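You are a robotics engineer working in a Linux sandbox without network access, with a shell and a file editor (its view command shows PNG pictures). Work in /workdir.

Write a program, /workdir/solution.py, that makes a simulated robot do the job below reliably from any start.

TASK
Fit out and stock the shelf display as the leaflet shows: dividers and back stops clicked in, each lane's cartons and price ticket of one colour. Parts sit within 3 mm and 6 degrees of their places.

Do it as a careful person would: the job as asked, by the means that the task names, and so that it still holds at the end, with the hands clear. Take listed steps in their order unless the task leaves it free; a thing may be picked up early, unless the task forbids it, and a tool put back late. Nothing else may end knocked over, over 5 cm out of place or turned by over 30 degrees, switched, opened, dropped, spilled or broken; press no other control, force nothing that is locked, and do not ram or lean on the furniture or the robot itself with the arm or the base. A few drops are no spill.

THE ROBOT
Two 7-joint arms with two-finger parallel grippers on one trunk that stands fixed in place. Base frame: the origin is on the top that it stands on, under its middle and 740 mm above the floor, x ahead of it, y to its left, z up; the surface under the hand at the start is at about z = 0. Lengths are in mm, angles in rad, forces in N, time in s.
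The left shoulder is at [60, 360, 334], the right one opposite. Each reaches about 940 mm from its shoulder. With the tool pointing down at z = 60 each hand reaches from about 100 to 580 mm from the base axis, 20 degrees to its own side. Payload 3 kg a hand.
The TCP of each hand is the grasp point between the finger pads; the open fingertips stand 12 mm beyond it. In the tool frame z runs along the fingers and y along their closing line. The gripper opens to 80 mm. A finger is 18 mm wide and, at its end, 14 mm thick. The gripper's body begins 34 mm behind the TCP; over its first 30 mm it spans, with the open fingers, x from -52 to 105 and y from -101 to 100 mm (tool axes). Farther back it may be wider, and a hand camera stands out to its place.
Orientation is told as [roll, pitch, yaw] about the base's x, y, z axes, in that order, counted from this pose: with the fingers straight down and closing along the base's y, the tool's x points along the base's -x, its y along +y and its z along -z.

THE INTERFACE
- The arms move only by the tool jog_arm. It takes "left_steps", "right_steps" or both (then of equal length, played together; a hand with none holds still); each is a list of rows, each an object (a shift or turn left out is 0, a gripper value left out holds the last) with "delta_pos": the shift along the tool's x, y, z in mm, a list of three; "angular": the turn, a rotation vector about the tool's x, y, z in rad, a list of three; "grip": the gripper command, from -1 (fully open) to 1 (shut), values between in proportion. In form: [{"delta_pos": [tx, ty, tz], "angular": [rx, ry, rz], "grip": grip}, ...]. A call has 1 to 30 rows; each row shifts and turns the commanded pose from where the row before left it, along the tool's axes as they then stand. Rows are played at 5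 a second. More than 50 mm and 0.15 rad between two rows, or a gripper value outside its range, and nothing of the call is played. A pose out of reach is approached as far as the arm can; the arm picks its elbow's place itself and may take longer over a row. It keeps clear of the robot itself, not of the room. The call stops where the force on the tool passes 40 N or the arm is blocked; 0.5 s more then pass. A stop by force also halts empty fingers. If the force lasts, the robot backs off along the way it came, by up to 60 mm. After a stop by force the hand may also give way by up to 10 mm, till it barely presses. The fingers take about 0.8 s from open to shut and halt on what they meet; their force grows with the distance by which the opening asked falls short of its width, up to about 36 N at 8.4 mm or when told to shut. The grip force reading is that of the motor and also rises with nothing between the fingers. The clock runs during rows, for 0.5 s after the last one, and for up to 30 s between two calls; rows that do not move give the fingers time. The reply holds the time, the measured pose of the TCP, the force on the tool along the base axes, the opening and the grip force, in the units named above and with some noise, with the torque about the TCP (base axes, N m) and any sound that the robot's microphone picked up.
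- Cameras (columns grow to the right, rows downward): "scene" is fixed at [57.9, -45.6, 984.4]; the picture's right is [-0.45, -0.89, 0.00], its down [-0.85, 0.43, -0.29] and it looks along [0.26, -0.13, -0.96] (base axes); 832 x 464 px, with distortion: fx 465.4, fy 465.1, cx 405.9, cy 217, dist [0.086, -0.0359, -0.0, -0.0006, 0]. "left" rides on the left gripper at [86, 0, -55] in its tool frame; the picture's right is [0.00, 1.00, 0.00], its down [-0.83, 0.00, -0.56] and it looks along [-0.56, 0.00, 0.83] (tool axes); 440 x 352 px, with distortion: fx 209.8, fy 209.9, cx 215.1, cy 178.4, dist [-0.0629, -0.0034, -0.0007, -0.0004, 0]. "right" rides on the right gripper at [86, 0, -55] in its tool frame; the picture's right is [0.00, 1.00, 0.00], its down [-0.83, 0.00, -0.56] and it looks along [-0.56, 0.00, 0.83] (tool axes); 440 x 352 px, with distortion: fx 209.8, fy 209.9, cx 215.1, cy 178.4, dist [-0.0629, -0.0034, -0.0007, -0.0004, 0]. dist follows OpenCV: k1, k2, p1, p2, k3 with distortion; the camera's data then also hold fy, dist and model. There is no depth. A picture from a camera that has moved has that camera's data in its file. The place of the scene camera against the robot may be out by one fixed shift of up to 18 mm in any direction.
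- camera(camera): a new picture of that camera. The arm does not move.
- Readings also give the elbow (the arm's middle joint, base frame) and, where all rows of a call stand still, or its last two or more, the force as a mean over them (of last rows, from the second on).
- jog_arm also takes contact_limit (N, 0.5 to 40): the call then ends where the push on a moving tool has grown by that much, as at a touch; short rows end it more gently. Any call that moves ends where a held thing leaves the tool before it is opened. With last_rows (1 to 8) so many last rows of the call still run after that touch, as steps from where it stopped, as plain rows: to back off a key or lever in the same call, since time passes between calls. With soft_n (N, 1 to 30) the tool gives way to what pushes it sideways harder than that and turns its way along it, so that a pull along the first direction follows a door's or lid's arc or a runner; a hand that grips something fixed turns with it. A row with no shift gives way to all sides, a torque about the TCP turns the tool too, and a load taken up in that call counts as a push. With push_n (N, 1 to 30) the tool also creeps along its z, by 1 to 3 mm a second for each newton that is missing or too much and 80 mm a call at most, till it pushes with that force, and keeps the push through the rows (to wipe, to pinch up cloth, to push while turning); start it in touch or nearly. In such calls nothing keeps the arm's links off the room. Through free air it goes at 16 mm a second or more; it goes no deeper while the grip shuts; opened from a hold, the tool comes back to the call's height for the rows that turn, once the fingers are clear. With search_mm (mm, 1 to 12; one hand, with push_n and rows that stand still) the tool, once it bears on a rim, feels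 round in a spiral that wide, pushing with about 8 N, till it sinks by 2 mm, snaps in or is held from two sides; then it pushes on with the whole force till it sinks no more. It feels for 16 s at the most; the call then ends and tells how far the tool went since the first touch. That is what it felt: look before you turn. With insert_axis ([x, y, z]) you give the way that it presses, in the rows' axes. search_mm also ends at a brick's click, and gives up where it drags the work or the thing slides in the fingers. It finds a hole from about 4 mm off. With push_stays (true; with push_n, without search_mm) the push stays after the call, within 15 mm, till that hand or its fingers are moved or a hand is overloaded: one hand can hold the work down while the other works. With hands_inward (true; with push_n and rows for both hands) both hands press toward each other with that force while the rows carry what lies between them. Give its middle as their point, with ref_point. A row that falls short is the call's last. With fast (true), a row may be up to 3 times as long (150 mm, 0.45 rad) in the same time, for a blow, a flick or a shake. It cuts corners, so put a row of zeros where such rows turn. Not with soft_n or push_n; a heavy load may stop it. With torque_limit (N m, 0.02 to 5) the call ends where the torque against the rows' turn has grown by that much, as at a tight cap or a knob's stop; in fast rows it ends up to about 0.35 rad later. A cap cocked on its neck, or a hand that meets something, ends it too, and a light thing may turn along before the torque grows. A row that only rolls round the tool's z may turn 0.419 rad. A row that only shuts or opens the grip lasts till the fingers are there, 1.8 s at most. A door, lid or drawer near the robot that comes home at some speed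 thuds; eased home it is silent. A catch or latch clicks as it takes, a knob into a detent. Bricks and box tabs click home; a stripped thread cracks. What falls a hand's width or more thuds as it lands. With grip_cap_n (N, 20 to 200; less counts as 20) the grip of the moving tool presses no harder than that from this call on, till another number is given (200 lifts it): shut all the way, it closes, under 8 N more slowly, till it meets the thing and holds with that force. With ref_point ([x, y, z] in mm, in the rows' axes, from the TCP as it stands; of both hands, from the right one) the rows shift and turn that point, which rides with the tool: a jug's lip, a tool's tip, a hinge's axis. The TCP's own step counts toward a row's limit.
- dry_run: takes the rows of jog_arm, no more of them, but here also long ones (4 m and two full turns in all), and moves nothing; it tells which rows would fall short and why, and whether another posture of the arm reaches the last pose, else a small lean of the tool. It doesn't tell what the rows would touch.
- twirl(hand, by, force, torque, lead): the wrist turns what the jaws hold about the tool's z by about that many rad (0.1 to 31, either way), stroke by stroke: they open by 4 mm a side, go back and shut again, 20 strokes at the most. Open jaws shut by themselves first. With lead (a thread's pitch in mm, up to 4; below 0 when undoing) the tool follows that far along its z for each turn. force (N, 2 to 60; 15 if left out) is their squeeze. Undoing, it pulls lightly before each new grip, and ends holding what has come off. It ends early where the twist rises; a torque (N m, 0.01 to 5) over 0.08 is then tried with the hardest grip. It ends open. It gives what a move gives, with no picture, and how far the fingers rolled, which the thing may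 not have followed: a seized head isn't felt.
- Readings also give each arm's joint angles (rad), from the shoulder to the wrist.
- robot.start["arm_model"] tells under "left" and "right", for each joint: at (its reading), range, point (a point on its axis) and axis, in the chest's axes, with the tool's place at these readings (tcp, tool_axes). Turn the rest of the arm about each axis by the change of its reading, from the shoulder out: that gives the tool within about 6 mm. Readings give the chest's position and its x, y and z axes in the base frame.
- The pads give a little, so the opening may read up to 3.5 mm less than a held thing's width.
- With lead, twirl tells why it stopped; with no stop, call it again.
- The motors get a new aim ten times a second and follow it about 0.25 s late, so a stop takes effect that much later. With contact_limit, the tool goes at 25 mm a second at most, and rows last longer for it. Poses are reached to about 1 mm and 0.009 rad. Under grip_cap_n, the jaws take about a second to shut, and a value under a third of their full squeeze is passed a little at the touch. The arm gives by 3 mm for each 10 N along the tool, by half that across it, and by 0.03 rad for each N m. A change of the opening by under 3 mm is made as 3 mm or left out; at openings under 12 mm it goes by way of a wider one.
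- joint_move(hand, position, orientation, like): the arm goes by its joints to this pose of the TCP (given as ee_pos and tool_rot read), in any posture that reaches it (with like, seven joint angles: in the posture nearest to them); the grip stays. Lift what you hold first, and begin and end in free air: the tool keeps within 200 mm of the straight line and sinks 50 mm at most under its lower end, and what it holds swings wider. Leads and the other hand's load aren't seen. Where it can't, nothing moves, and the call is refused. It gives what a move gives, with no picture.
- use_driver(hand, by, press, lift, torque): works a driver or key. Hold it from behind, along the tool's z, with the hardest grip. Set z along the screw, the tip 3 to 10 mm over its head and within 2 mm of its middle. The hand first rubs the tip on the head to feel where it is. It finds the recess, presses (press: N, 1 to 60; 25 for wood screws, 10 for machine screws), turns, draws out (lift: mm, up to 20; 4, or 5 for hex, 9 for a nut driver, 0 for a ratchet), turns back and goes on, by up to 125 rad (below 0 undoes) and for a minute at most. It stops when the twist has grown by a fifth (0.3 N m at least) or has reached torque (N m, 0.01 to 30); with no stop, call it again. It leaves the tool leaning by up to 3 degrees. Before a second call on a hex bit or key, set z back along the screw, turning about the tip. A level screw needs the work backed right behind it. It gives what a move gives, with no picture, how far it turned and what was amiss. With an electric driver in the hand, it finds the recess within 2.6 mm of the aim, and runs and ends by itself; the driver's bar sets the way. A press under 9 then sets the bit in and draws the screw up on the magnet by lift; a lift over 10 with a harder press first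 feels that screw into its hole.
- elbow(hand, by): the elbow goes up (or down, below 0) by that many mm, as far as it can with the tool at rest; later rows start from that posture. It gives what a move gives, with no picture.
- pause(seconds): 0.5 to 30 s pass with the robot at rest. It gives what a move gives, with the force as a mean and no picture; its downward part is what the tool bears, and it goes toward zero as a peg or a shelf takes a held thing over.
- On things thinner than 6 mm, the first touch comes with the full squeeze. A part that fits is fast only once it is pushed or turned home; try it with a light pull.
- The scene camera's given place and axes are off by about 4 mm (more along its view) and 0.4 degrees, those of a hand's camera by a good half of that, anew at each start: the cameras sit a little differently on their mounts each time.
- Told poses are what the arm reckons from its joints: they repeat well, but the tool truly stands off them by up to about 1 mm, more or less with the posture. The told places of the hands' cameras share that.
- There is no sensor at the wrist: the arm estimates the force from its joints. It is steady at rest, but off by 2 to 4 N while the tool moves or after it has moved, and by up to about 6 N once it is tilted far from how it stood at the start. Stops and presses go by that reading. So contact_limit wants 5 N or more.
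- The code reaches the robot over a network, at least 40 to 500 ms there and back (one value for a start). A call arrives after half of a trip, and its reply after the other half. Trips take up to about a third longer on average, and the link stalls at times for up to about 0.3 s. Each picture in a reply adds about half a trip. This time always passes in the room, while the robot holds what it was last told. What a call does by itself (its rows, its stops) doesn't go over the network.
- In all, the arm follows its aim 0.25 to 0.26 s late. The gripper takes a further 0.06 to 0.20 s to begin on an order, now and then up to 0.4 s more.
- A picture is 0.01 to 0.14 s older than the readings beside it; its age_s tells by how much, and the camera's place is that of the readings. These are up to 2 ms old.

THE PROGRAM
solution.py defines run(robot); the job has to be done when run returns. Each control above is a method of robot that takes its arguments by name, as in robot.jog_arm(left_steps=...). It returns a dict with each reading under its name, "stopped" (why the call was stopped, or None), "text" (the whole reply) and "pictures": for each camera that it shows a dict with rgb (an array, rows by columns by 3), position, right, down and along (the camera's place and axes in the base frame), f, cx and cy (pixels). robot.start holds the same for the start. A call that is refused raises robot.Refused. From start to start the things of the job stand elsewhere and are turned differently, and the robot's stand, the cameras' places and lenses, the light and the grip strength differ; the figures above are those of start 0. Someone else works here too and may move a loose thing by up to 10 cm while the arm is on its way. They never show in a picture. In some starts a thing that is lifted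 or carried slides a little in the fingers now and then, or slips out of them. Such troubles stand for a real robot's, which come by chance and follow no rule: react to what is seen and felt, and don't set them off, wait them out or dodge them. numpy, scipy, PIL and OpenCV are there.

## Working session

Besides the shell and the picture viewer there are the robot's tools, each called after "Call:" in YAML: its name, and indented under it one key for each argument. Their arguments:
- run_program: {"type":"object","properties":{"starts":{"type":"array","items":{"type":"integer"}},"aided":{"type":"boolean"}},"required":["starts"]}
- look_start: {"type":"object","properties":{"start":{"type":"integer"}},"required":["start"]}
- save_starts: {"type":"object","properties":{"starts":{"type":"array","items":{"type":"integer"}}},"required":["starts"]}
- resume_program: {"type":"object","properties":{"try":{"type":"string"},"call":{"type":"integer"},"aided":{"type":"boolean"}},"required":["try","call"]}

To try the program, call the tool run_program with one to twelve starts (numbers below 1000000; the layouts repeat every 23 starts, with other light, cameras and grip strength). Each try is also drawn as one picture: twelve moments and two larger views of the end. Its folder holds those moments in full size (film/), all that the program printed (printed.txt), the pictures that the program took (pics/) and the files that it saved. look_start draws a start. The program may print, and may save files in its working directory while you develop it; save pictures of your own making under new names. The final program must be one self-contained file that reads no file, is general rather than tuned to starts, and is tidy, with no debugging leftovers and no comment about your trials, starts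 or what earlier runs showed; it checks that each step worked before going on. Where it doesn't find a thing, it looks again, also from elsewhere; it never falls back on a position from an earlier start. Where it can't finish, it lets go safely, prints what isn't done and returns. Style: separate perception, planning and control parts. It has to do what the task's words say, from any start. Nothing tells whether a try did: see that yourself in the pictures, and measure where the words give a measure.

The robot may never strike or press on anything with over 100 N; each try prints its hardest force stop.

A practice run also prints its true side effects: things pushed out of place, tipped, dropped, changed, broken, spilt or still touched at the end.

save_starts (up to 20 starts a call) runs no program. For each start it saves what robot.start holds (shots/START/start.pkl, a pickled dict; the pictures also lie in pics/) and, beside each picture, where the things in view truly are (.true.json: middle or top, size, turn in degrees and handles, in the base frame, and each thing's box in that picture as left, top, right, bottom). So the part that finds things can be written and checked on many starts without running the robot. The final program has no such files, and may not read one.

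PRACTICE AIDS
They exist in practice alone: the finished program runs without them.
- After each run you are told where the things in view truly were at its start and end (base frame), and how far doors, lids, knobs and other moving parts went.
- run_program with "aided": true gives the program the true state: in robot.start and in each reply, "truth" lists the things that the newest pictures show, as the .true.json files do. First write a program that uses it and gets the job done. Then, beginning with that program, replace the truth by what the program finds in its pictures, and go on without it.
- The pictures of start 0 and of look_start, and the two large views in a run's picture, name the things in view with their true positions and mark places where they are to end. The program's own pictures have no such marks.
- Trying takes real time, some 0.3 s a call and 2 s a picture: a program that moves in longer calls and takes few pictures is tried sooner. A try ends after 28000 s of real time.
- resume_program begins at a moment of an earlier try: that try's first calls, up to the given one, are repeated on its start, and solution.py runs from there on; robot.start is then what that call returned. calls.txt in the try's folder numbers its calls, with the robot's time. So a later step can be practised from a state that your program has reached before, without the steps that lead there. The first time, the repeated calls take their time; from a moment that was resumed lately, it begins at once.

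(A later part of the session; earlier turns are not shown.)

Call:
run_program:
  starts: [102,103,105,106,107,108,109,110,111,112]

```text
start 102: the program ran to its end; ended at 1435 s after 781 calls; force stops 0; side effects: none; picture: runs/052_start102/film.png
truly, at the start (base frame, mm): display base middle [335.0, -244.0, 14.0], turned 4.0 degrees; front fence middle [257.0, -424.0, 27.0], turned -90.0 degrees; price ticket middle [209.0, -499.0, 23.0], turned -90.0 degrees; descaler carton middle [81.0, -513.0, 40.0], turned 52.0 degrees; descaler carton middle [588.0, -497.0, 40.0], turned 54.0 degrees; front fence middle [257.0, -499.0, 27.0], turned -90.0 degrees; price ticket middle [209.0, -574.0, 23.0], turned -90.0 degrees; drain cleaner carton middle [393.0, -427.0, 40.0], turned 77.0 degrees; drain cleaner carton middle [420.0, -676.0, 40.0], turned 2.0 degrees; front fence middle [257.0, -574.0, 27.0], turned -90.0 degrees; price ticket middle [209.0, -424.0, 23.0], turned -90.0 degrees; cistern block carton middle [416.0, -557.0, 40.0], turned 124.0 degrees; cistern block carton middle [463.0, -420.0, 40.0], turned -33.0 degrees; display header middle [460.0, -5.0, 71.0], turned -88.0 degrees; lane divider middle [303.0, 59.0, 33.0], turned -88.0 degrees; lane divider middle [304.0, 13.0, 33.0], turned -88.0 degrees
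truly, at the end (base frame, mm): display base middle [342.0, -227.0, 14.0], turned 7.0 degrees; descaler carton middle [276.0, -238.0, 47.0], turned -173.0 degrees; descaler carton middle [281.0, -274.0, 47.0], turned 7.0 degrees; price ticket middle [353.0, -314.0, 22.0], turned -173.0 degrees; drain cleaner carton middle [346.0, -266.0, 47.0], turned -173.0 degrees; drain cleaner carton middle [342.0, -229.0, 47.0], turned 7.0 degrees; cistern block carton middle [407.0, -221.0, 47.0], turned 8.0 degrees; cistern block carton middle [412.0, -257.0, 47.0], turned -173.0 degrees; display header middle [330.0, -139.0, 70.0], turned 7.0 degrees; lane divider middle [243.0, -240.0, 32.0], turned 7.0 degrees; lane divider middle [309.0, -231.0, 32.0], turned 7.0 degrees; lane divider middle [374.0, -223.0, 32.0], turned 8.0 degrees; lane divider middle [440.0, -214.0, 32.0], turned 7.0 degrees; back stop middle [337.0, -193.0, 36.0], turned 7.0 degrees; back stop middle [403.0, -185.0, 36.0], turned 7.0 degrees; back stop middle [272.0, -202.0, 36.0], turned 7.0 degrees

start 103: the program ran to its end; ended at 1698 s after 847 calls; force stops 0; side effects: none; picture: runs/052_start103/film.png
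truly, at the start (base frame, mm): display base middle [305.0, -140.0, 14.0], turned -90.0 degrees; front fence middle [277.0, -322.0, 27.0], turned -91.0 degrees; price ticket middle [228.0, -396.0, 23.0], turned -91.0 degrees; descaler carton middle [612.0, -508.0, 40.0], turned 17.0 degrees; descaler carton middle [467.0, -395.0, 40.0], turned -76.0 degrees; front fence middle [276.0, -397.0, 27.0], turned -91.0 degrees; price ticket middle [227.0, -471.0, 23.0], turned -91.0 degrees; drain cleaner carton middle [464.0, -75.0, 40.0], turned 23.0 degrees; drain cleaner carton middle [411.0, -586.0, 40.0], turned -124.0 degrees; front fence middle [275.0, -472.0, 27.0], turned -91.0 degrees; price ticket middle [229.0, -321.0, 23.0], turned -91.0 degrees; cistern block carton middle [405.0, -402.0, 40.0], turned -90.0 degrees; cistern block carton middle [474.0, -253.0, 40.0], turned -115.0 degrees; display header middle [323.0, 175.0, 71.0], turned -71.0 degrees; lane divider middle [154.0, 191.0, 33.0], turned -71.0 degrees; lane divider middle [168.0, 147.0, 33.0], turned -71.0 degrees
truly, at the end (base frame, mm): display base middle [303.0, -140.0, 14.0], turned -90.0 degrees; front fence middle [239.0, -74.0, 26.0], turned -90.0 degrees; price ticket middle [215.0, -74.0, 22.0], turned 90.0 degrees; descaler carton middle [301.0, -73.0, 47.0], turned -90.0 degrees; descaler carton middle [264.0, -73.0, 47.0], turned 90.0 degrees; front fence middle [239.0, -206.0, 26.0], turned -90.0 degrees; price ticket middle [215.0, -140.0, 22.0], turned 90.0 degrees; drain cleaner carton middle [301.0, -140.0, 47.0], turned -90.0 degrees; drain cleaner carton middle [263.0, -140.0, 47.0], turned 90.0 degrees; front fence middle [239.0, -140.0, 26.0], turned 90.0 degrees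; price ticket middle [215.0, -206.0, 22.0], turned 90.0 degrees; cistern block carton middle [263.0, -207.0, 47.0], turned -89.0 degrees; cistern block carton middle [300.0, -206.0, 47.0], turned 90.0 degrees; display header middle [389.0, -140.0, 70.0], turned -90.0 degrees; lane divider middle [303.0, -239.0, 32.0], turned -90.0 degrees; lane divider middle [303.0, -173.0, 32.0], turned -90.0 degrees

start 105: the program ran to its end; ended at 1810 s after 942 calls; force stops 0; side effects: none; picture: runs/052_start105/film.png
truly, at the start (base frame, mm): display base middle [246.0, -144.0, 14.0], turned 168.0 degrees; front fence middle [254.0, -340.0, 27.0], turned -87.0 degrees; descaler carton middle [313.0, -586.0, 40.0], turned 123.0 degrees; descaler carton middle [593.0, -335.0, 40.0], turned -75.0 degrees; front fence middle [258.0, -415.0, 27.0], turned -87.0 degrees; drain cleaner carton middle [459.0, -229.0, 40.0], turned -52.0 degrees; drain cleaner carton middle [438.0, -500.0, 40.0], turned -24.0 degrees; front fence middle [262.0, -490.0, 27.0], turned -87.0 degrees; price ticket middle [206.0, -343.0, 23.0], turned -87.0 degrees; cistern block carton middle [505.0, -397.0, 40.0], turned -56.0 degrees; cistern block carton middle [468.0, -128.0, 40.0], turned 132.0 degrees; display header middle [363.0, 103.0, 71.0], turned -110.0 degrees; lane divider middle [242.0, 222.0, 33.0], turned -110.0 degrees; lane divider middle [226.0, 179.0, 33.0], turned -110.0 degrees; lane divider middle [210.0, 136.0, 33.0], turned -110.0 degrees; lane divider middle [194.0, 93.0, 33.0], turned -110.0 degrees
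truly, at the end (base frame, mm): display base middle [246.0, -144.0, 14.0], turned 168.0 degrees; front fence middle [323.0, -96.0, 26.0], turned -12.0 degrees; price ticket middle [329.0, -72.0, 22.0], turned -12.0 degrees; descaler carton middle [310.0, -157.0, 47.0], turned 166.0 degrees; descaler carton middle [318.0, -120.0, 47.0], turned -12.0 degrees; front fence middle [259.0, -82.0, 26.0], turned 168.0 degrees; price ticket middle [264.0, -58.0, 22.0], turned -12.0 degrees; drain cleaner carton middle [246.0, -142.0, 47.0], turned -12.0 degrees; drain cleaner carton middle [253.0, -107.0, 47.0], turned -12.0 degrees; front fence middle [195.0, -68.0, 26.0], turned 168.0 degrees; price ticket middle [199.0, -44.0, 22.0], turned -12.0 degrees; cistern block carton middle [181.0, -129.0, 47.0], turned -12.0 degrees; cistern block carton middle [189.0, -91.0, 47.0], turned -12.0 degrees; display header middle [227.0, -231.0, 70.0], turned 168.0 degrees; lane divider middle [149.0, -124.0, 32.0], turned 168.0 degrees; lane divider middle [342.0, -165.0, 32.0], turned 168.0 degrees
the fence needs another way down
the left arm was stopped (left hand): the held thing left the tool; the commanded pose is now the measured one
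the green carton slipped out of the fingers
the right hand was stopped on its way down

start 106: the program ran to its end; ended at 1624 s after 814 calls; force stops 0; side effects: none; picture: runs/052_start106/film.png
truly, at the start (base frame, mm): display base middle [248.0, -21.0, 14.0], turned 10.0 degrees; front fence middle [269.0, -220.0, 27.0], turned -91.0 degrees; price ticket middle [219.0, -294.0, 23.0], turned -91.0 degrees; descaler carton middle [388.0, -491.0, 40.0], turned 118.0 degrees; descaler carton middle [507.0, -308.0, 40.0], turned -78.0 degrees; front fence middle [267.0, -295.0, 27.0], turned -91.0 degrees; price ticket middle [217.0, -369.0, 23.0], turned -91.0 degrees; drain cleaner carton middle [417.0, 59.0, 40.0], turned -76.0 degrees; drain cleaner carton middle [522.0, -395.0, 40.0], turned -56.0 degrees; front fence middle [265.0, -370.0, 27.0], turned -91.0 degrees; price ticket middle [221.0, -219.0, 23.0], turned -91.0 degrees; cistern block carton middle [411.0, -278.0, 40.0], turned -118.0 degrees; cistern block carton middle [490.0, -219.0, 40.0], turned -84.0 degrees; display header middle [407.0, 286.0, 71.0], turned -74.0 degrees; lane divider middle [239.0, 311.0, 33.0], turned -74.0 degrees; lane divider middle [252.0, 266.0, 33.0], turned -74.0 degrees
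truly, at the end (base frame, mm): display base middle [274.0, -53.0, 14.0], turned 10.0 degrees; front fence middle [221.0, -127.0, 26.0], turned 11.0 degrees; price ticket middle [225.0, -151.0, 22.0], turned -170.0 degrees; descaler carton middle [217.0, -104.0, 47.0], turned -169.0 degrees; descaler carton middle [211.0, -68.0, 47.0], turned -170.0 degrees; front fence middle [351.0, -104.0, 26.0], turned 10.0 degrees; price ticket middle [290.0, -139.0, 22.0], turned -169.0 degrees; drain cleaner carton middle [281.0, -90.0, 47.0], turned -169.0 degrees; drain cleaner carton middle [274.0, -55.0, 47.0], turned -169.0 degrees; front fence middle [286.0, -115.0, 26.0], turned -169.0 degrees; price ticket middle [355.0, -127.0, 22.0], turned 11.0 degrees; cistern block carton middle [346.0, -78.0, 47.0], turned -169.0 degrees; cistern block carton middle [339.0, -42.0, 47.0], turned -170.0 degrees; display header middle [259.0, 32.0, 70.0], turned 10.0 degrees; lane divider middle [372.0, -35.0, 32.0], turned 10.0 degrees; lane divider middle [307.0, -47.0, 32.0], turned 10.0 degrees

start 107: the program ran to its end; ended at 1671 s after 865 calls; force stops 0; side effects: none; picture: runs/052_start107/film.png
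truly, at the start (base frame, mm): display base middle [305.0, -340.0, 14.0], turned -90.0 degrees; front fence middle [197.0, -549.0, 27.0], turned -93.0 degrees; price ticket middle [145.0, -621.0, 23.0], turned -93.0 degrees; descaler carton middle [542.0, -755.0, 40.0], turned -2.0 degrees; descaler carton middle [447.0, -520.0, 40.0], turned -65.0 degrees; front fence middle [193.0, -624.0, 27.0], turned -93.0 degrees; price ticket middle [141.0, -696.0, 23.0], turned -93.0 degrees; drain cleaner carton middle [349.0, -543.0, 40.0], turned -106.0 degrees; drain cleaner carton middle [374.0, -797.0, 40.0], turned 95.0 degrees; front fence middle [188.0, -699.0, 27.0], turned -93.0 degrees; price ticket middle [149.0, -547.0, 23.0], turned -93.0 degrees; cistern block carton middle [460.0, -619.0, 40.0], turned -117.0 degrees; cistern block carton middle [464.0, -410.0, 40.0], turned 65.0 degrees; display header middle [322.0, -103.0, 71.0], turned -89.0 degrees; lane divider middle [166.0, -36.0, 33.0], turned -89.0 degrees; lane divider middle [167.0, -82.0, 33.0], turned -89.0 degrees
truly, at the end (base frame, mm): display base middle [369.0, -339.0, 14.0], turned -90.0 degrees; front fence middle [305.0, -339.0, 26.0], turned -90.0 degrees; price ticket middle [281.0, -273.0, 22.0], turned 90.0 degrees; descaler carton middle [329.0, -274.0, 47.0], turned -90.0 degrees; descaler carton middle [366.0, -274.0, 47.0], turned 91.0 degrees; front fence middle [305.0, -406.0, 26.0], turned -90.0 degrees; price ticket middle [281.0, -340.0, 22.0], turned 90.0 degrees; drain cleaner carton middle [329.0, -340.0, 47.0], turned -90.0 degrees; drain cleaner carton middle [366.0, -339.0, 47.0], turned -90.0 degrees; front fence middle [305.0, -273.0, 26.0], turned -90.0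 degrees; price ticket middle [281.0, -406.0, 22.0], turned 90.0 degrees; cistern block carton middle [367.0, -406.0, 47.0], turned 90.0 degrees; cistern block carton middle [330.0, -406.0, 47.0], turned -90.0 degrees; display header middle [455.0, -339.0, 70.0], turned -90.0 degrees; lane divider middle [369.0, -240.0, 32.0], turned -90.0 degrees; lane divider middle [369.0, -306.0, 32.0], turned -90.0 degrees
the orange ticket is not seen to stand as it was put

start 108: the program ran to its end; ended at 1617 s after 874 calls; force stops 0; side effects: none; picture: runs/052_start108/film.png
truly, at the start (base frame, mm): display base middle [209.0, -35.0, 14.0], turned 163.0 degrees; front fence middle [248.0, -238.0, 27.0], turned -97.0 degrees; price ticket middle [192.0, -306.0, 23.0], turned -97.0 degrees; descaler carton middle [251.0, -488.0, 40.0], turned -155.0 degrees; descaler carton middle [554.0, -292.0, 40.0], turned -106.0 degrees; front fence middle [239.0, -312.0, 27.0], turned -97.0 degrees; price ticket middle [183.0, -381.0, 23.0], turned -97.0 degrees; drain cleaner carton middle [408.0, 0.0, 40.0], turned 122.0 degrees; drain cleaner carton middle [406.0, -398.0, 40.0], turned 11.0 degrees; front fence middle [230.0, -386.0, 27.0], turned -97.0 degrees; price ticket middle [201.0, -232.0, 23.0], turned -97.0 degrees; cistern block carton middle [421.0, -281.0, 40.0], turned 29.0 degrees; cistern block carton middle [404.0, -159.0, 40.0], turned -27.0 degrees; display header middle [399.0, 257.0, 71.0], turned -80.0 degrees; lane divider middle [234.0, 298.0, 33.0], turned -80.0 degrees; lane divider middle [242.0, 253.0, 33.0], turned -80.0 degrees
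truly, at the end (base frame, mm): display base middle [252.0, -66.0, 14.0], turned 179.0 degrees; front fence middle [319.0, -3.0, 26.0], turned 180.0 degrees; price ticket middle [319.0, 21.0, 22.0], turned -1.0 degrees; descaler carton middle [318.0, -28.0, 47.0], turned -1.0 degrees; descaler carton middle [318.0, -64.0, 47.0], turned -1.0 degrees; front fence middle [187.0, -1.0, 26.0], turned 0.0 degrees; price ticket middle [253.0, 22.0, 22.0], turned 0.0 degrees; drain cleaner carton middle [252.0, -63.0, 47.0], turned 179.0 degrees; drain cleaner carton middle [252.0, -27.0, 47.0], turned 180.0 degrees; front fence middle [253.0, -2.0, 26.0], turned -1.0 degrees; price ticket middle [187.0, 23.0, 22.0], turned -1.0 degrees; cistern block carton middle [186.0, -63.0, 47.0], turned 180.0 degrees; cistern block carton middle [187.0, -25.0, 47.0], turned 0.0 degrees; display header middle [251.0, -152.0, 70.0], turned 179.0 degrees; lane divider middle [351.0, -67.0, 32.0], turned 179.0 degrees; lane divider middle [285.0, -66.0, 32.0], turned 179.0 degrees

start 109: the program ran to its end; ended at 2328 s after 1000 calls; force stops 0; side effects: none; picture: runs/052_start109/film.png
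truly, at the start (base frame, mm): display base middle [295.0, -324.0, 14.0], turned -12.0 degrees; front fence middle [209.0, -514.0, 27.0], turned -106.0 degrees; price ticket middle [141.0, -572.0, 23.0], turned -106.0 degrees; descaler carton middle [617.0, -747.0, 40.0], turned -150.0 degrees; descaler carton middle [561.0, -581.0, 40.0], turned -61.0 degrees; front fence middle [188.0, -586.0, 27.0], turned -106.0 degrees; price ticket middle [121.0, -644.0, 23.0], turned -106.0 degrees; drain cleaner carton middle [364.0, -525.0, 40.0], turned -68.0 degrees; drain cleaner carton middle [444.0, -729.0, 40.0], turned -21.0 degrees; front fence middle [167.0, -658.0, 27.0], turned -106.0 degrees; price ticket middle [162.0, -500.0, 23.0], turned -106.0 degrees; cistern block carton middle [370.0, -665.0, 40.0], turned -61.0 degrees; cistern block carton middle [425.0, -577.0, 40.0], turned -95.0 degrees; display header middle [464.0, -56.0, 71.0], turned -86.0 degrees; lane divider middle [305.0, 3.0, 33.0], turned -86.0 degrees; lane divider middle [308.0, -43.0, 33.0], turned -86.0 degrees
truly, at the end (base frame, mm): display base middle [355.0, -299.0, 14.0], turned -7.0 degrees; price ticket middle [278.0, -377.0, 22.0], turned -7.0 degrees; descaler carton middle [284.0, -329.0, 47.0], turned -7.0 degrees; descaler carton middle [288.0, -292.0, 47.0], turned 172.0 degrees; price ticket middle [343.0, -386.0, 22.0], turned 173.0 degrees; drain cleaner carton middle [354.0, -301.0, 47.0], turned -7.0 degrees; drain cleaner carton middle [349.0, -337.0, 47.0], turned 173.0 degrees; cistern block carton middle [420.0, -308.0, 47.0], turned 173.0 degrees; cistern block carton middle [415.0, -345.0, 47.0], turned 173.0 degrees; display header middle [365.0,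 -215.0, 70.0], turned -7.0 degrees; lane divider middle [256.0, -286.0, 32.0], turned -7.0 degrees; lane divider middle [322.0, -294.0, 32.0], turned -7.0 degrees; lane divider middle [387.0, -303.0, 32.0], turned -7.0 degrees; lane divider middle [453.0, -311.0, 32.0], turned -7.0 degrees; back stop middle [359.0, -265.0, 36.0], turned -6.0 degrees; back stop middle [293.0, -257.0, 36.0], turned -8.0 degrees
the back stop did not go home
the back stop needs another way down
the back stop slipped out of the fingers
the blue ticket needs another grasp
the fingers missed the blue ticket

start 110: the program ran to its end; ended at 1438 s after 774 calls; force stops 0; side effects: none; picture: runs/052_start110/film.png
truly, at the start (base frame, mm): display base middle [242.0, -75.0, 14.0], turned 90.0 degrees; front fence middle [254.0, -245.0, 27.0], turned -95.0 degrees; price ticket middle [200.0, -316.0, 23.0], turned -95.0 degrees; descaler carton middle [227.0, -540.0, 40.0], turned -77.0 degrees; descaler carton middle [402.0, -241.0, 40.0], turned -63.0 degrees; front fence middle [248.0, -320.0, 27.0], turned -95.0 degrees; price ticket middle [194.0, -390.0, 23.0], turned -95.0 degrees; drain cleaner carton middle [418.0, -104.0, 40.0], turned -109.0 degrees; drain cleaner carton middle [333.0, -523.0, 40.0], turned 14.0 degrees; front fence middle [242.0, -394.0, 27.0], turned -95.0 degrees; price ticket middle [206.0, -241.0, 23.0], turned -95.0 degrees; cistern block carton middle [401.0, -344.0, 40.0], turned 20.0 degrees; cistern block carton middle [467.0, -224.0, 40.0], turned -106.0 degrees; display header middle [454.0, 169.0, 71.0], turned -96.0 degrees; lane divider middle [308.0, 255.0, 33.0], turned -96.0 degrees; lane divider middle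 [303.0, 209.0, 33.0], turned -96.0 degrees
truly, at the end (base frame, mm): display base middle [241.0, -76.0, 14.0], turned 89.0 degrees; price ticket middle [329.0, -142.0, 22.0], turned -91.0 degrees; descaler carton middle [281.0, -142.0, 47.0], turned -90.0 degrees; descaler carton middle [243.0, -142.0, 47.0], turned -91.0 degrees; price ticket middle [329.0, -76.0, 22.0], turned -91.0 degrees; drain cleaner carton middle [244.0, -76.0, 47.0], turned -91.0 degrees; drain cleaner carton middle [281.0, -76.0, 47.0], turned 89.0 degrees; price ticket middle [330.0, -11.0, 22.0], turned 89.0 degrees; cistern block carton middle [244.0, -10.0, 47.0], turned 90.0 degrees; cistern block carton middle [281.0, -11.0, 47.0], turned -91.0 degrees; display header middle [155.0, -75.0, 70.0], turned 90.0 degrees; lane divider middle [241.0, -109.0, 32.0], turned 90.0 degrees; lane divider middle [240.0, -175.0, 32.0], turned 90.0 degrees; lane divider middle [242.0, -43.0, 32.0], turned 89.0 degrees; lane divider middle [242.0, 23.0, 32.0], turned 89.0 degrees; back stop middle [207.0, -141.0, 36.0], turned 89.0 degrees

start 111: the program ran to its end; ended at 2464 s after 1199 calls; force stops 0; side effects: none; picture: runs/052_start111/film.png
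truly, at the start (base frame, mm): display base middle [305.0, -140.0, 14.0], turned -90.0 degrees; front fence middle [263.0, -327.0, 27.0], turned -90.0 degrees; price ticket middle [215.0, -402.0, 23.0], turned -90.0 degrees; descaler carton middle [475.0, -331.0, 40.0], turned -62.0 degrees; front fence middle [263.0, -402.0, 27.0], turned -90.0 degrees; price ticket middle [215.0, -477.0, 23.0], turned -90.0 degrees; drain cleaner carton middle [129.0, -194.0, 40.0], turned -40.0 degrees; drain cleaner carton middle [458.0, -490.0, 40.0], turned -72.0 degrees; front fence middle [263.0, -477.0, 27.0], turned -90.0 degrees; price ticket middle [215.0, -327.0, 23.0], turned -90.0 degrees; cistern block carton middle [414.0, -342.0, 40.0], turned -90.0 degrees; cistern block carton middle [455.0, -114.0, 40.0], turned -22.0 degrees; display header middle [324.0, 100.0, 71.0], turned -109.0 degrees; lane divider middle [200.0, 215.0, 33.0], turned -109.0 degrees; lane divider middle [185.0, 172.0, 33.0], turned -109.0 degrees; lane divider middle [170.0, 128.0, 33.0], turned -109.0 degrees
truly, at the end (base frame, mm): display base middle [305.0, -140.0, 14.0], turned -90.0 degrees; front fence middle [241.0, -74.0, 26.0], turned -90.0 degrees; price ticket middle [217.0, -73.0, 22.0], turned 90.0 degrees; descaler carton middle [265.0, -72.0, 47.0], turned 91.0 degrees; descaler carton middle [302.0, -74.0, 47.0], turned 90.0 degrees; front fence middle [241.0, -205.0, 26.0], turned 90.0 degrees; price ticket middle [217.0, -139.0, 22.0], turned 90.0 degrees; drain cleaner carton middle [265.0, -140.0, 47.0], turned 90.0 degrees; drain cleaner carton middle [302.0, -140.0, 47.0], turned 90.0 degrees; front fence middle [241.0, -140.0, 26.0], turned -90.0 degrees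; price ticket middle [217.0, -206.0, 22.0], turned 90.0 degrees; cistern block carton middle [301.0, -206.0, 47.0], turned 90.0 degrees; cistern block carton middle [266.0, -206.0, 47.0], turned 90.0 degrees; display header middle [393.0, -139.0, 70.0], turned -90.0 degrees; lane divider middle [305.0, -107.0, 32.0], turned -90.0 degrees; lane divider middle [305.0, -41.0, 32.0], turned -90.0 degrees
the left hand was stopped on its way down
the divider slipped out of the fingers
the right arm was stopped (right hand): the held thing left the tool; the commanded pose is now the measured one
the fence slipped out of the fingers
the blue carton needs another way down
the blue carton needs another way down
the header is not seen to stand as it was put

start 112: the program ran to its end; ended at 2022 s after 1068 calls; force stops 2, the hardest at 111 N; side effects: none; picture: runs/052_start112/film.png
truly, at the start (base frame, mm): display base middle [284.0, -405.0, 14.0], turned 179.0 degrees; front fence middle [205.0, -589.0, 27.0], turned -117.0 degrees; price ticket middle [128.0, -635.0, 23.0], turned -117.0 degrees; descaler carton middle [309.0, -880.0, 40.0], turned 73.0 degrees; descaler carton middle [573.0, -684.0, 40.0], turned -116.0 degrees; front fence middle [171.0, -656.0, 27.0], turned -117.0 degrees; price ticket middle [94.0, -702.0, 23.0], turned -117.0 degrees; drain cleaner carton middle [440.0, -489.0, 40.0], turned -86.0 degrees; drain cleaner carton middle [491.0, -822.0, 40.0], turned 114.0 degrees; front fence middle [137.0, -723.0, 27.0], turned -117.0 degrees; price ticket middle [162.0, -568.0, 23.0], turned -117.0 degrees; cistern block carton middle [447.0, -669.0, 40.0], turned -58.0 degrees; cistern block carton middle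 [399.0, -593.0, 40.0], turned 91.0 degrees; display header middle [355.0, -173.0, 71.0], turned -105.0 degrees; lane divider middle [223.0, -66.0, 33.0], turned -105.0 degrees; lane divider middle [211.0, -110.0, 33.0], turned -105.0 degrees
truly, at the end (base frame, mm): display base middle [333.0, -413.0, 14.0], turned 170.0 degrees; front fence middle [279.0, -339.0, 26.0], turned -9.0 degrees; price ticket middle [413.0, -338.0, 22.0], turned -10.0 degrees; descaler carton middle [404.0, -386.0, 47.0], turned 171.0 degrees; descaler carton middle [398.0, -422.0, 47.0], turned -10.0 degrees; front fence middle [409.0, -361.0, 26.0], turned 171.0 degrees; price ticket middle [347.0, -327.0, 22.0], turned -10.0 degrees; drain cleaner carton middle [339.0, -376.0, 47.0], turned 170.0 degrees; drain cleaner carton middle [333.0, -412.0, 47.0], turned 170.0 degrees; front fence middle [477.0, -7.0, 6.0], turned 161.0 degrees; price ticket middle [282.0, -315.0, 22.0], turned 170.0 degrees; cistern block carton middle [275.0, -363.0, 47.0], turned -10.0 degrees; cistern block carton middle [268.0, -401.0, 47.0], turned 170.0 degrees; display header middle [318.0, -498.0, 70.0], turned 170.0 degrees; lane divider middle [431.0, -430.0, 32.0], turned 170.0 degrees; lane divider middle [366.0, -419.0, 32.0], turned 170.0 degrees
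the fence slipped out of the fingers
the fence slipped out of the fingers
the right arm was stopped (right hand): the held thing left the tool; the commanded pose is now the measured one
the fence slipped out of the fingers
Not done: the divider at [99.  0.] on the base.
Not done: the fence at [  0. -64.] on the base.
```

```bash
cd /workdir; ls runs/052_start112 | head; ls runs/052_start112/pics | wc -l; head -3 runs/052_start112/calls.txt | cut -c1-300; grep -n -i -E "force|stop" runs/052_start112/calls.txt | grep -v -i "touch" | cut -c1-260 | head -40
```

```text
calls.txt
film
film.png
pics
printed.txt
solution.py
338
1 1.0 s jog_arm
2 2.8 s joint_move
3 4.4 s joint_move
```

View /workdir/runs/052_start112/film.png

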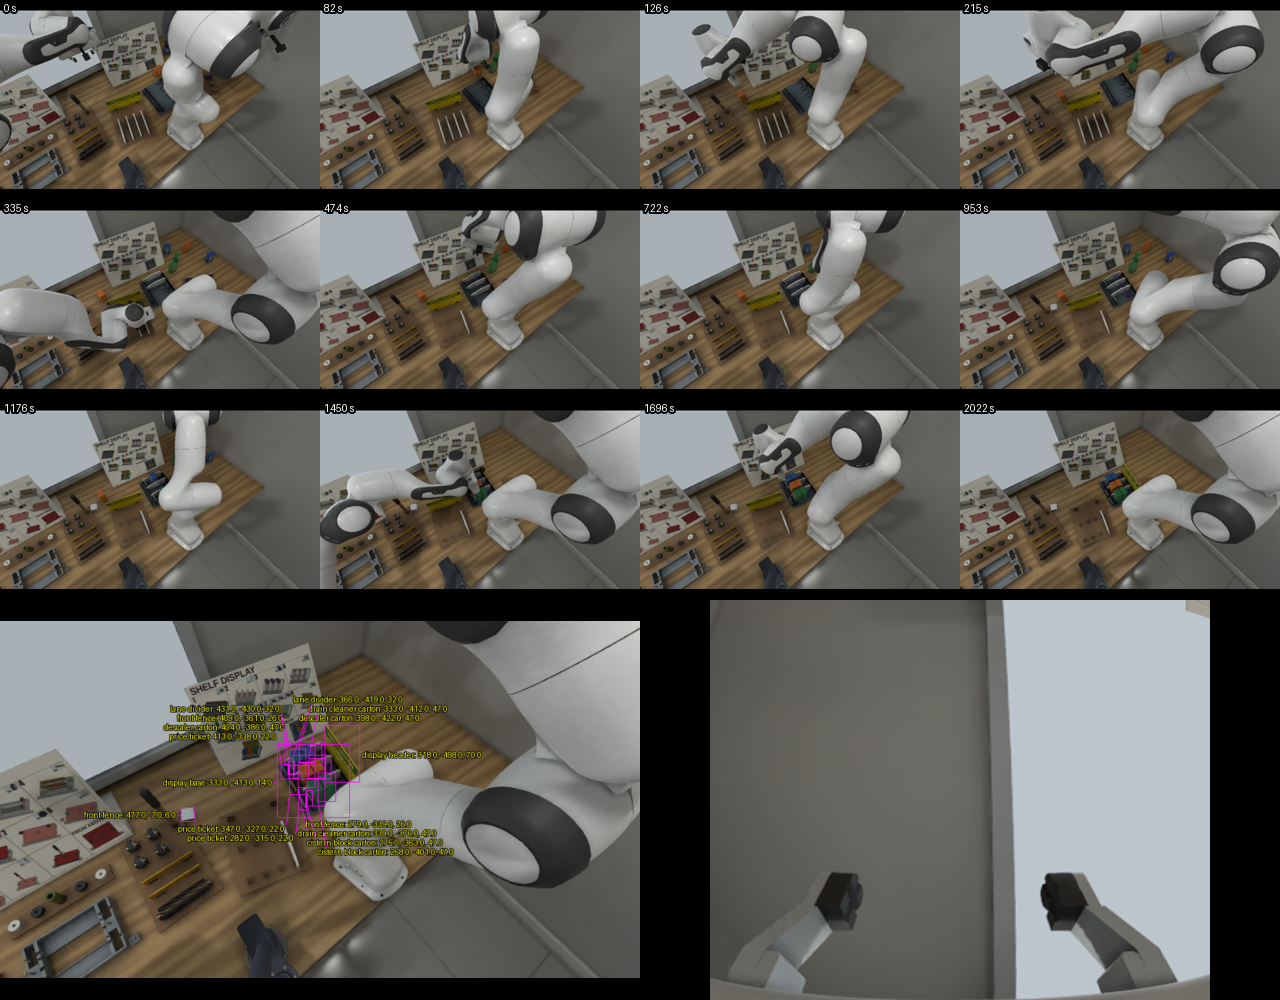

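```bash
cd /workdir && ls runs/052_start112/pics | head -8; cat runs/052_start112/pics/$(ls runs/052_start112/pics | grep json | sed -n 20p) | cut -c1-600; echo; awk '{print $4}' runs/052_start112/calls.txt | sort | uniq -c; awk 'NF>4' runs/052_start112/calls.txt | head; grep -E "CARRY|SETBACK" runs/050_start89/trace.txt | cut -c1-170 | head -16; cat dev/trace.py dev/hook.py | head -150
```

```text
000_left.json
000_left.png
000_right.json
000_right.png
000_scene.json
000_scene.png
008_left.json
008_left.png
{"position": [430.7, -336.4, 292.2], "right": [0.6005, -0.7997, 0.0021], "down": [-0.6808, -0.5098, 0.526], "along": [-0.4195, -0.3173, -0.8505], "f": 209.8, "cx": 215.1, "cy": 178.4, "fy": 209.9, "dist": [-0.0629, -0.0034, -0.0007, -0.0004, 0], "model": "radial", "age_s": 0.034}

    166 camera
    512 jog_arm
    376 joint_move
  30   45.6 CARRY orange carton [ 439.4 -490.1    0.    93.7    0. ] -> [490.  -92.    0.  138.7   0. ] rest  cost 1.3
  57  125.8 CARRY stop's seat [ 349.7 -433.6    7.   -90.8    0. ] -> [ 398.5 -482.4    7.   -96.5    0. ] rest  cost 5.1
  78  167.1 CARRY divider [ 223.4  -66.4    8.  -105.3    0. ] -> [ 436.1 -456.3    7.   173.7    0. ] seat  cost 3.0
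 113  228.2 CARRY divider [ 211.2 -110.7    8.  -105.3    0. ] -> [ 369.5 -448.2    7.   173.7    0. ] seat  cost 3.7
 142  278.4 CARRY divider [ 199.1 -155.1    8.  -105.3    0. ] -> [ 304.9 -441.3    7.   173.7    0. ] seat  cost 3.5
 160  313.3 SETBACK the divider slipped out of the fingers
 177  348.4 CARRY divider [ 186.6 -199.1    8.  -105.2    0. ] -> [ 304.6 -442.1    7.   173.7    0. ] seat  cost 7.2
 214  437.4 CARRY divider [ 176.4 -114.1   20.1 -171.8   89.8] -> [ 211.  -110.3    8.  -105.2    0. ] rest HANDOVER cost 24.4
 262  533.4 CARRY divider [ 210.4 -110.7    8.  -105.1    0. ] -> [ 239.5 -434.5    7.   173.7    0. ] seat  cost 9.4
 304  611.4 CARRY back stop [ 227.6 -685.9    8.  -117.3    0. ] -> [ 400.  -486.8    7.   173.7    0. ] seat  cost 2.6
 336  677.6 CARRY back stop [ 193.9 -752.9    8.  -117.2    0. ] -> [ 267.3 -471.9    7.   173.8    0. ] seat  cost 2.8
 350  700.6 SETBACK the back stop slipped out of the fingers
 359  715.4 CARRY back stop [ 169.4 -731.7    8.  -146.9    0. ] -> [ 267.9 -472.1    7.   173.9    0. ] seat  cost 2.6
 390  788.5 CARRY back stop [ 261.8 -618.7    8.  -116.9    0. ] -> [ 333.5 -478.4    7.   173.7    0. ] seat  cost 3.7
 432  861.7 CARRY fence [ 137.4 -723.8    8.5 -116.4   10.6] -> [ 409.8 -388.3    7.   173.8    0. ] seat  cost 3.2
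 461  916.9 CARRY fence [ 170.6 -656.8    8.  -117.     0. ] -> [ 278.1 -374.6    7.    -6.2    0. ] seat  cost 3.4


# ---- development tracing (not part of the final program) ----
import pickle as _pk
def _P(T): return np.array([*T[:3,3],np.degrees(yaw_of(T)),np.degrees(np.arccos(min(T[2,2],1)))]).round(1)
def _D(T): return np.array([*T[:3,3],*np.degrees(rotvec_of(T[:3,:3]))]).round(1)
_LOG=open('trace.txt','w'); _J=[None]; _STATES={}
def note(*a):
    r=_J[0].rig.robot if _J[0] else None
    print(f"{r.n:4d} {r.last['t']:6.1f}" if r else '',*a,file=_LOG,flush=True)
_KINDS={k.name:k for k in (DIVIDER,STOP,FENCE,CARTON,TICKET,HEADER)}
_TN={'divider':'divider','back stop':'stop','fence':'fence','carton':'carton','ticket':'ticket','header':'header'}
def _truth(part,where,reach=150):
    T=[t for t in (_J[0].rig.robot.truth or []) if _TN.get(part.kind.name,'base') in t['name']]
    m=apply(where,part.kind.middle)
    if not T: return ''
    t=min(T,key=lambda t:np.linalg.norm(np.array(t['centre'])-m)); d=np.array(t['centre'])-m
    if np.linalg.norm(d)>reach: return ''
    dy=(t['yaw']-np.degrees(yaw_of(where))+90)%180-90
    return f"| true {d.round(1)} dyaw {dy:.0f} tilt {t.get('tilt')}/{np.degrees(np.arccos(min(where[2,2],1))):.0f}"
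def _wrap(cls,name,after=None,before=None):
    f=getattr(cls,name)
    def g(self,*a,**k):
        m=before(self,*a,**k) if before else None
        r=f(self,*a,**k)
        if after: after(self,m,r,*a,**k)
        return r
    setattr(cls,name,g)
def _acc(a): return f"{a.hand} c{a.cost:.1f} w{a.grasp.width:.0f} o{a.opening:.1f} tip{apply(a.grasp.tool,(0,0,12)).round(0)} lean{np.degrees(np.arccos(min(1,-a.tools[-1][2,2]))):.0f} n{len(a.tools)} h{a.height:.0f} q{a.joints[0].round(1)}"
def _state():
    j=_J[0]; d=dict(j.place.__dict__)
    for key in('parts','lost'): d[key]=[(p.kind.name,p.colour,p.pose,SEATS.index(p.seat) if p.seat else None) for p in d[key]]
    for key in('boards','homes'): d[key]={b.name:T for b,T in d[key].items()}
    _STATES[j.rig.robot.n]=dict(place=d,mount=j.rig.mount); _pk.dump(_STATES,open('states.pkl','wb'))
def _carry(self,c,*a):
    _state(); TAG[0]=c.source.part.name
    note(f"CARRY {c.source.part.name} {_P(c.source.where)} -> {_P(c.target.where)} {'seat' if c.target.seat else 'rest'} {'HANDOVER' if c.handover else ''} cost {c.cost:.1f}\n      take {_acc(c.take)}\n      leave {_acc(c.leave)}")
_wrap(Handler,'carry',before=_carry); _wrap(Handler,'drag',before=_carry); _wrap(Handler,'rake',before=_carry)
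_wrap(Job,'__init__',after=lambda s,m,r,*a:_J.__setitem__(0,s))
_wrap(Job,'look_again',before=lambda s,p,*a:(_state(),note('LOOK AGAIN',p.round(),[q.name for q in s.place.lost])))
_wrap(Job,"search",before=lambda s,p:(_state(),note("SEARCH",[q.name for q in s.place.lost])))
_wrap(Watch,"update",before=lambda s,v,p:(_state(),note("  UPDATE",len(v),p.round())))
_wrap(Job,'survey',after=lambda s,m,r:note('SURVEYED',s.place.lanes,len(s.place.parts),_P(s.place.base)))
_wrap(Watch,'locate',before=lambda s,p,*a,**k:p.pose,after=lambda s,m,r,p,v,doubt,*a,**k:(doubt!=4.0 or r.is_gone()) and p in s.place.parts and not _QUIET[0] and note(f"  locate{doubt:.0f}{'F' if k.get('free') else ''} {p.name} {_P(m)[:2]} {_D(inverse(m)@r.pose)} m{r.match:.2f} n{r.seen} t{r.tint:.1f} v{len(v)}",_truth(p,r.pose)))
_QUIET=[0]
def _rev(s,m,r,p,v,*a):
    _QUIET[0]=0
    if p in s.place.parts and (len(v)==1 or r.match<.5 or differ(p.kind,p.pose,r.pose,1.5,.04)): note(f"  review {p.name}{'*'*bool(p.seat)} {_P(p.pose)[:2]} {_D(inverse(p.pose)@r.pose)} m{r.match:.2f} n{r.seen} t{r.tint:.1f} v{len(v)}",_truth(p,r.pose))
_wrap(Watch,'review',before=lambda *a:_QUIET.__setitem__(0,1),after=_rev)
_wrap(Watch,'_find_board',after=lambda s,m,r,b,*a:note('  FIND',b.name,None if r is None else _P(r),_LAST[0]))
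_wrap(Watch,'locate_board',before=lambda s,b,*a:s.place.boards[b],after=lambda s,m,r,b,*a:note('  '+b.name,None if r is None else _D(inverse(m)@r),_LAST[0]))
_wrap(Watch,'locate_held',after=lambda s,m,r,p,h,v,*a:note('  held',_D(r@inverse(h)),_LAST[1:],_truth(p,v.tool@r)))
_wrap(Watch,'locate_offered',after=lambda s,m,r,p,w,*a:note('  offered',_D(inverse(w)@r),_LAST[0],_truth(p,r)))
_wrap(Watch,'update',before=lambda s,*a:{p:(p.pose,p.seat,p in s.place.lost) for p in s.place.parts+s.place.lost},after=lambda s,m,r,*a:[note('  CHANGED',p.name,_P(p.pose),'lost' if p in s.place.lost else 'unseated' if o[1] and not p.seat else '',_truth(p,p.pose)) for p,o in m.items() if (p in s.place.lost)!=o[2] or p.seat is not o[1] or differ(p.kind,p.pose,o[0],3,.1)])
_wrap(Watch,'surprises',after=lambda s,m,r,*a:r and note('  SURPRISE',np.round(r).tolist()))
_wrap(Handler,'leave',before=lambda s,st,a:s.arms.hold.tries and note('  RELEAVE',_P(st.where),_acc(a)))
_wrap(Setback,'__init__',after=lambda s,m,r,*a:(note('SETBACK',a[0]),_SB.append(a[0])))
_fit=fit; _LAST=['','']
def fit(*a,**k):
    r=_fit(*a,**k); _LAST[:]=[f'm{r.match:.2f} n{r.seen}',*_LAST[1:][-3:],round(float(r.match),2)]; return r
_GOAL=[None]
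_wrap(Handler,'_insert',before=lambda s,t,st:_GOAL.__setitem__(0,(t[-1],st)),after=lambda s,m,r,*a:_GOAL.__setitem__(0,None))
def _jog(s,m,r,h,*a,**k):
    st=(s.reply['stopped'] or '').replace('stopped in ','').replace('the force on the tool changed by as much as was asked; the commanded pose now lies on the row\'s line, as far along as the tool got','touch')
    extra=[x for x in s.reply['text'].split('chest axes')[-1].split('\n')[1:] if x.startswith('heard')]
    if _GOAL[0]:
        g,station=_GOAL[0]; e=station.where[:3,:3].T@(s.tool(h)[:3,3]-g[:3,3])
        if e[2]<station.rim+3 or st: note('   ins',e.round(1),s.force(h),{x:y for x,y in k.items() if x in('push_n','search_mm')} or '',st,extra or '')
    elif st or extra: note('   jog',s.tool(h)[:3,3],s.force(h),st,extra or '')
_wrap(Rig,'jog',after=_jog)
_wrap(Rig,'set_fingers',after=lambda s,m,r,h,o,**k:(o==0 or s.reply['stopped']) and note('  shut',s.opening(h),s.reply[h+'_gripper_force'],s.force(h),s.reply['stopped'] or ''))
_print=print
def print(*a,**k):
    if 'file' in k: return _print(*a,**k)
    if str(a[0]).startswith('Not done'): _LEFT.append(a[0])
    if not isinstance(a[0],Setback): note('PRINT',*a)
_LEFT=[]; _SB=[]
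class _Cap(Exception): pass
def _att(s,*a):
    if len(_SB)>_CAP[0]: raise _Cap()
_CAP=[45]
_wrap(Job,'attempt',before=_att)
def restore(job,state):
    d=dict(state['place'])
    for key in('parts','lost'): d[key]=[Part(_KINDS[k],c,T,None if s is None else SEATS[s]) for k,c,T,s in d[key]]
    for key in('boards','homes'): d[key]={b:d[key][b.name] for b in (BASE,RACK,TRAY)}
    job.place.__dict__.update(d); job.rig.mount=state['mount']


import pickle as _pk, time as _tm, traceback as _tb
np.set_printoptions(precision=1,suppress=True,linewidth=170)
class _Rec:
    def __init__(s,r):
        s._r=r; s.start=r.start; s.Refused=r.Refused; s.last=r.start; s.shots=[]; s.n=0; s.log=[]; s.truth=r.start.get('truth')
        if not all(h in (r.start.get('pictures') or {}) for h in HANDS):
            s.start=s.last=dict(r.pause(seconds=0.5)); s.start['pictures']={h:r.camera(camera=h)['pictures'][h] for h in HANDS}; s.n=3
        for h in HANDS: s._keep(h,s.start)
    def _keep(s,c,r):
        d=dict(r['pictures'][c]); d['rgb']=cv2.imencode('.png',d['rgb'])[1]; d.update(cam=c,truth=r.get('truth'),call=s.n,tag=TAG[0],read={k:v for k,v in s.last.items() if k not in('pictures','truth')}); s.shots.append(d)
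    def __getattr__(s,k):
        f=getattr(s._r,k)
        def g(**a):
            try: r=f(**a)
            except s.Refused as e: print('refused',s.n,k,str(e)[:200],np.round(a.get('like',0),2)); raise
            s.n+=1
            if k=='camera': s._keep(a['camera'],r); s.truth=r.get('truth')
            elif k!='dry_run': s.last=r; s.log.append((s.n,k,a,{k:v for k,v in r.items() if k not in('pictures','truth')}))
            return r
        return g
TAG=['']
_run=run
def run(robot):
    rec=_Rec(robot); t0=_tm.time(); c0=_tm.process_time()
    try: _run(rec)
    except _Cap: _print('CAPPED')
    except Exception: _print(_tb.format_exc()[-700:])
    finally:
        _pk.dump(rec.shots,open('shots.pkl','wb')); _pk.dump(rec.log,open('log.pkl','wb')); _print('real %.0f cpu %.0f sim %.0f calls %d setbacks %d open %d mem %d'%(_tm.time()-t0,_tm.process_time()-c0,rec.last['t'],rec.n,len(_SB),len(_LEFT),__import__('resource').getrusage(0).ru_maxrss//1024))
```

```bash
cd /workdir && cat > dev/seq.py <<'E'
import sys,glob,json,numpy as np
d=sys.argv[1]; a,b=int(sys.argv[2]),int(sys.argv[3])
L=[l.split() for l in open(d+'/calls.txt')]
pics=sorted((f for f in glob.glob(d+'/pics/*.json') if '/000_' not in f),key=lambda f:int(f.split('/')[-1].split('_')[0]))
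k=0; t0=0; out=''
for l in L:
    n,t,name=int(l[0]),float(l[1]),l[3]
    if name=='camera':
        j=json.load(open(pics[k])); f=pics[k].split('/')[-1][:-5]; k+=1
        R=np.array([j['right'],j['down'],j['along']]).T; M=np.array([[0,1,0],[-.83,0,-.56],[-.56,0,.83]]).T
        T=R@M.T; tcp=np.array(j['position'])-T@[86,0,-55]
        if a<=n<=b: print(out,f"| {n} {t:.0f}s {f} tcp{tcp.round().astype(int).tolist()} lean{np.degrees(np.arccos(min(1,-T[2,2]))):.0f}")
        out=''
    else: out+=('J' if name=='joint_move' else f' {t-t0:.1f}')
    t0=t
E
python3 dev/seq.py runs/052_start112 20 620
```

```text
JJ | 22 30s 027_right tcp[320, -806, 336] lean13
JJ | 25 35s 031_right tcp[470, -806, 336] lean14
J | 27 37s 033_right tcp[470, -553, 336] lean14
J | 29 39s 035_right tcp[469, -301, 336] lean14
 31.9JJ | 33 76s 040_right tcp[440, -490, 237] lean0
 6.5 | 35 82s 043_right tcp[441, -490, 101] lean0
 1.1 1.2 1.3 1.2 1.8 1.4 1.5 3.6JJ | 46 99s 056_right tcp[489, -80, 237] lean0
 6.9 | 48 106s 059_right tcp[490, -81, 106] lean0
 1.2 1.1 1.4 1.3 0.8 1.2 1.0 1.6 0.9 | 58 116s 070_right tcp[489, -81, 107] lean0
 1.7 2.8 5.1JJ | 64 131s 078_right tcp[417, -453, 186] lean0
 6.9 1.6 | 67 140s 082_right tcp[348, -437, 36] lean0
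 1.1 0.9 1.0 1.4 3.2 1.8 1.1 2.0 1.6 3.6 | 78 157s 095_right tcp[394, -484, 186] lean0
 3.9 0.8JJJJJJ | 87 173s 105_left tcp[378, -351, 184] lean0
 7.2 | 89 181s 108_left tcp[379, -351, 37] lean0
 1.2 1.2 1.1 1.0 4.5 1.0 1.1 1.0 1.7 3.5 | 100 198s 120_left tcp[413, -351, 184] lean0
 4.9 0.9JJJJJJJJ | 111 216s 134_right tcp[228, -68, 214] lean0
 6.1 | 113 223s 136_right tcp[229, -68, 80] lean0
 0.9 1.2 1.1 1.2 0.9 1.4 1.3 3.6JJJJ | 126 240s 151_right tcp[430, -436, 215] lean0
 7.2 | 128 247s 153_right tcp[430, -436, 68] lean0
 1.4 0.8 0.7 2.2 2.5 2.6 1.4 1.3 0.7 | 138 261s 164_right tcp[429, -436, 61] lean0
 1.7 3.2 1.9JJJJJ | 147 276s 174_left tcp[217, -112, 213] lean15
 6.2 | 149 282s 176_left tcp[216, -112, 79] lean15
 1.0 1.8 1.2 1.1 1.0 1.4 1.3 3.5JJJJJ | 163 302s 192_left tcp[364, -424, 213] lean15
 7.2 | 165 309s 194_left tcp[364, -423, 68] lean15
 1.7 0.7 0.8 2.5 1.4 1.3 0.8 | 173 319s 203_left tcp[365, -424, 68] lean15
 1.7 3.1 1.0JJJ | 180 329s 210_left tcp[201, -156, 213] lean15
 6.2 | 182 335s 213_left tcp[201, -155, 79] lean15
 0.9 1.1 1.2 1.1 1.0 1.3 1.4 3.5JJJ | 194 352s 225_left tcp[300, -412, 212] lean15
 7.4 | 196 360s 228_left tcp[301, -411, 64] lean15
 1.5 0.8 0.7 2.5 1.0 1.3 0.8 | 204 368s 236_left tcp[300, -412, 65] lean15
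 1.7 3.2JJJ 1.4 | 211 384s 244_left tcp[178, -216, 181] lean0
 0.9JJJ | 216 389s 249_left tcp[204, -198, 181] lean0
 0.8JJJ | 221 396s 254_left tcp[157, -152, 172] lean11
 10.3 0.7JJJJJ | 229 416s 263_right tcp[180, -748, 226] lean0
 7.2 | 231 423s 265_right tcp[179, -747, 89] lean0
 1.1 1.3 1.4 1.1 1.4 1.1 3.6JJJ | 242 442s 277_right tcp[393, -443, 225] lean0
 7.6 0.8 | 245 450s 281_right tcp[393, -442, 74] lean0
 1.5 0.9 0.8 1.7 2.5 2.6 2.5 1.4 1.1 0.8 | 256 466s 292_right tcp[392, -444, 75] lean0
 1.8 3.2 1.5JJJJJJ | 266 482s 303_right tcp[295, -662, 223] lean30
 7.0 0.9 | 269 490s 306_right tcp[251, -606, 89] lean30
 1.2 1.2 1.1 1.1 1.0 1.4 1.3 4.0JJJJJJJJJ | 287 516s 325_right tcp[271, -423, 223] lean30
 7.0 0.8 | 290 524s 328_right tcp[273, -423, 72] lean30
 1.3 0.9 0.8 1.7 2.6 2.5 1.8 1.1 0.9 | 300 537s 339_right tcp[272, -424, 68] lean30
 1.8 3.2 1.6J | 305 547s 344_right tcp[216, -676, 224] lean14
 6.3 | 307 553s 346_right tcp[217, -674, 88] lean14
 1.0 1.3 1.4 0.9 1.4 1.3 3.6JJ | 317 568s 357_right tcp[334, -432, 225] lean14
 7.6 0.8 | 320 576s 360_right tcp[333, -433, 75] lean14
 1.7 0.9 0.8 1.7 2.6 2.5 1.4 1.1 0.8 | 330 590s 371_right tcp[333, -433, 69] lean15
 1.7 3.2 2.7JJ | 336 600s 377_right tcp[136, -725, 205] lean0
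 6.3 | 338 607s 379_right tcp[136, -725, 68] lean0
 0.9 1.4 1.3 1.0 1.3 1.2 2.9 0.8J 1.7 | 349 622s 391_right tcp[112, -690, 234] lean0
J | 351 624s 393_right tcp[169, -697, 234] lean0
JJ | 354 631s 396_right tcp[132, -765, 233] lean0
 17.5J | 357 651s 400_right tcp[198, -718, 210] lean15
 6.7 1.2 | 360 658s 403_right tcp[173, -654, 71] lean14
 0.9 1.2 1.3 1.0 1.3 1.2 4.1JJJ | 371 675s 414_right tcp[413, -363, 210] lean14
 7.8 | 373 683s 416_right tcp[413, -363, 61] lean14
 1.4 0.8 0.7 2.3 1.0 1.4 0.7 | 381 691s 425_right tcp[413, -362, 63] lean14
 1.8 3.1 7.0JJ | 387 709s 431_right tcp[211, -593, 214] lean15
 6.8 | 389 716s 433_right tcp[209, -592, 68] lean15
 1.0 1.1 1.2 1.6 1.4 0.9 2.8 0.9J 1.4 | 400 733s 445_right tcp[202, -591, 238] lean14
J | 402 736s 447_right tcp[201, -589, 238] lean14
J | 404 741s 449_right tcp[222, -626, 234] lean0
 20.7J | 407 764s 453_right tcp[210, -592, 214] lean15
 6.7 | 409 771s 455_right tcp[208, -592, 68] lean15
 0.9 1.1 1.2 1.6 1.4 0.9 3.8JJJJ | 421 790s 468_right tcp[378, -320, 220] lean33
 7.3 2.2 | 424 799s 471_right tcp[279, -333, 67] lean15
 1.3 0.8 0.7 2.3 1.0 1.3 0.8 | 432 808s 480_right tcp[279, -333, 67] lean15
 1.6 4.1 1.1JJJJJJ | 442 824s 490_right tcp[161, -735, 187] lean12
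 6.7 0.8 | 445 831s 493_right tcp[159, -736, 35] lean12
 0.9 1.2 1.4 1.4 1.5 3.2JJJJJJJ 1.5 | 460 860s 509_right tcp[518, -302, 234] lean0
JJJ | 464 869s 513_right tcp[560, -339, 234] lean0
JJ | 467 874s 516_right tcp[491, -374, 233] lean0
JJJJ | 472 889s 521_left tcp[318, -46, 339] lean14
JJJ | 476 897s 526_left tcp[471, -45, 339] lean14
JJJJ | 481 906s 531_right tcp[321, -301, 337] lean14
J | 483 907s 533_right tcp[322, -555, 337] lean14
JJ | 486 911s 536_right tcp[321, -808, 337] lean14
JJ | 489 916s 539_right tcp[469, -804, 337] lean13
J | 491 918s 541_right tcp[469, -550, 337] lean14
J | 493 920s 543_right tcp[468, -298, 337] lean14
JJJJJJJ | 501 965s 552_left tcp[469, -62, 172] lean12
 1.0JJJ | 506 970s 557_left tcp[514, -125, 198] lean12
JJJJJJJ | 514 991s 566_right tcp[358, -249, 190] lean15
JJJJJJ | 521 1003s 573_left tcp[307, -378, 236] lean0
JJJJJJJ | 529 1015s 583_right tcp[364, -388, 233] lean0
JJ | 532 1022s 586_right tcp[327, -456, 233] lean0
 11.6JJJ | 537 1038s 591_right tcp[574, -684, 246] lean0
 6.8 | 539 1045s 593_right tcp[573, -684, 102] lean0
 1.0 1.4 1.3 1.9 1.3 1.4 3.7JJJ | 550 1063s 605_right tcp[397, -423, 246] lean0
 5.5 | 552 1069s 607_right tcp[397, -423, 146] lean0
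 1.5 1.2 1.3 1.4 1.3 1.4 0.8 1.1 1.0 1.5 1.6 | 564 1083s 619_right tcp[397, -423, 146] lean0
 1.7 2.2 17.1JJ | 570 1110s 625_right tcp[399, -616, 246] lean30
 6.6 | 572 1117s 628_right tcp[399, -615, 103] lean30
 1.3 1.1 1.2 1.2 1.9 1.3 1.4 3.9JJJ | 584 1134s 640_right tcp[290, -405, 245] lean30
 5.0 | 586 1139s 642_right tcp[290, -405, 146] lean30
 1.4 1.4 1.3 1.5 1.4 2.1 0.8 1.0 1.0 1.5 1.6 | 598 1154s 654_right tcp[290, -405, 146] lean30
 1.7 2.2 1.9JJJ | 605 1165s 661_right tcp[492, -826, 247] lean7
 6.7 | 607 1172s 663_right tcp[492, -826, 102] lean7
 1.8 1.2 1.1 1.2 1.9 1.3 1.4 3.7JJJ | 619 1190s 676_right tcp[336, -413, 245] lean7
```

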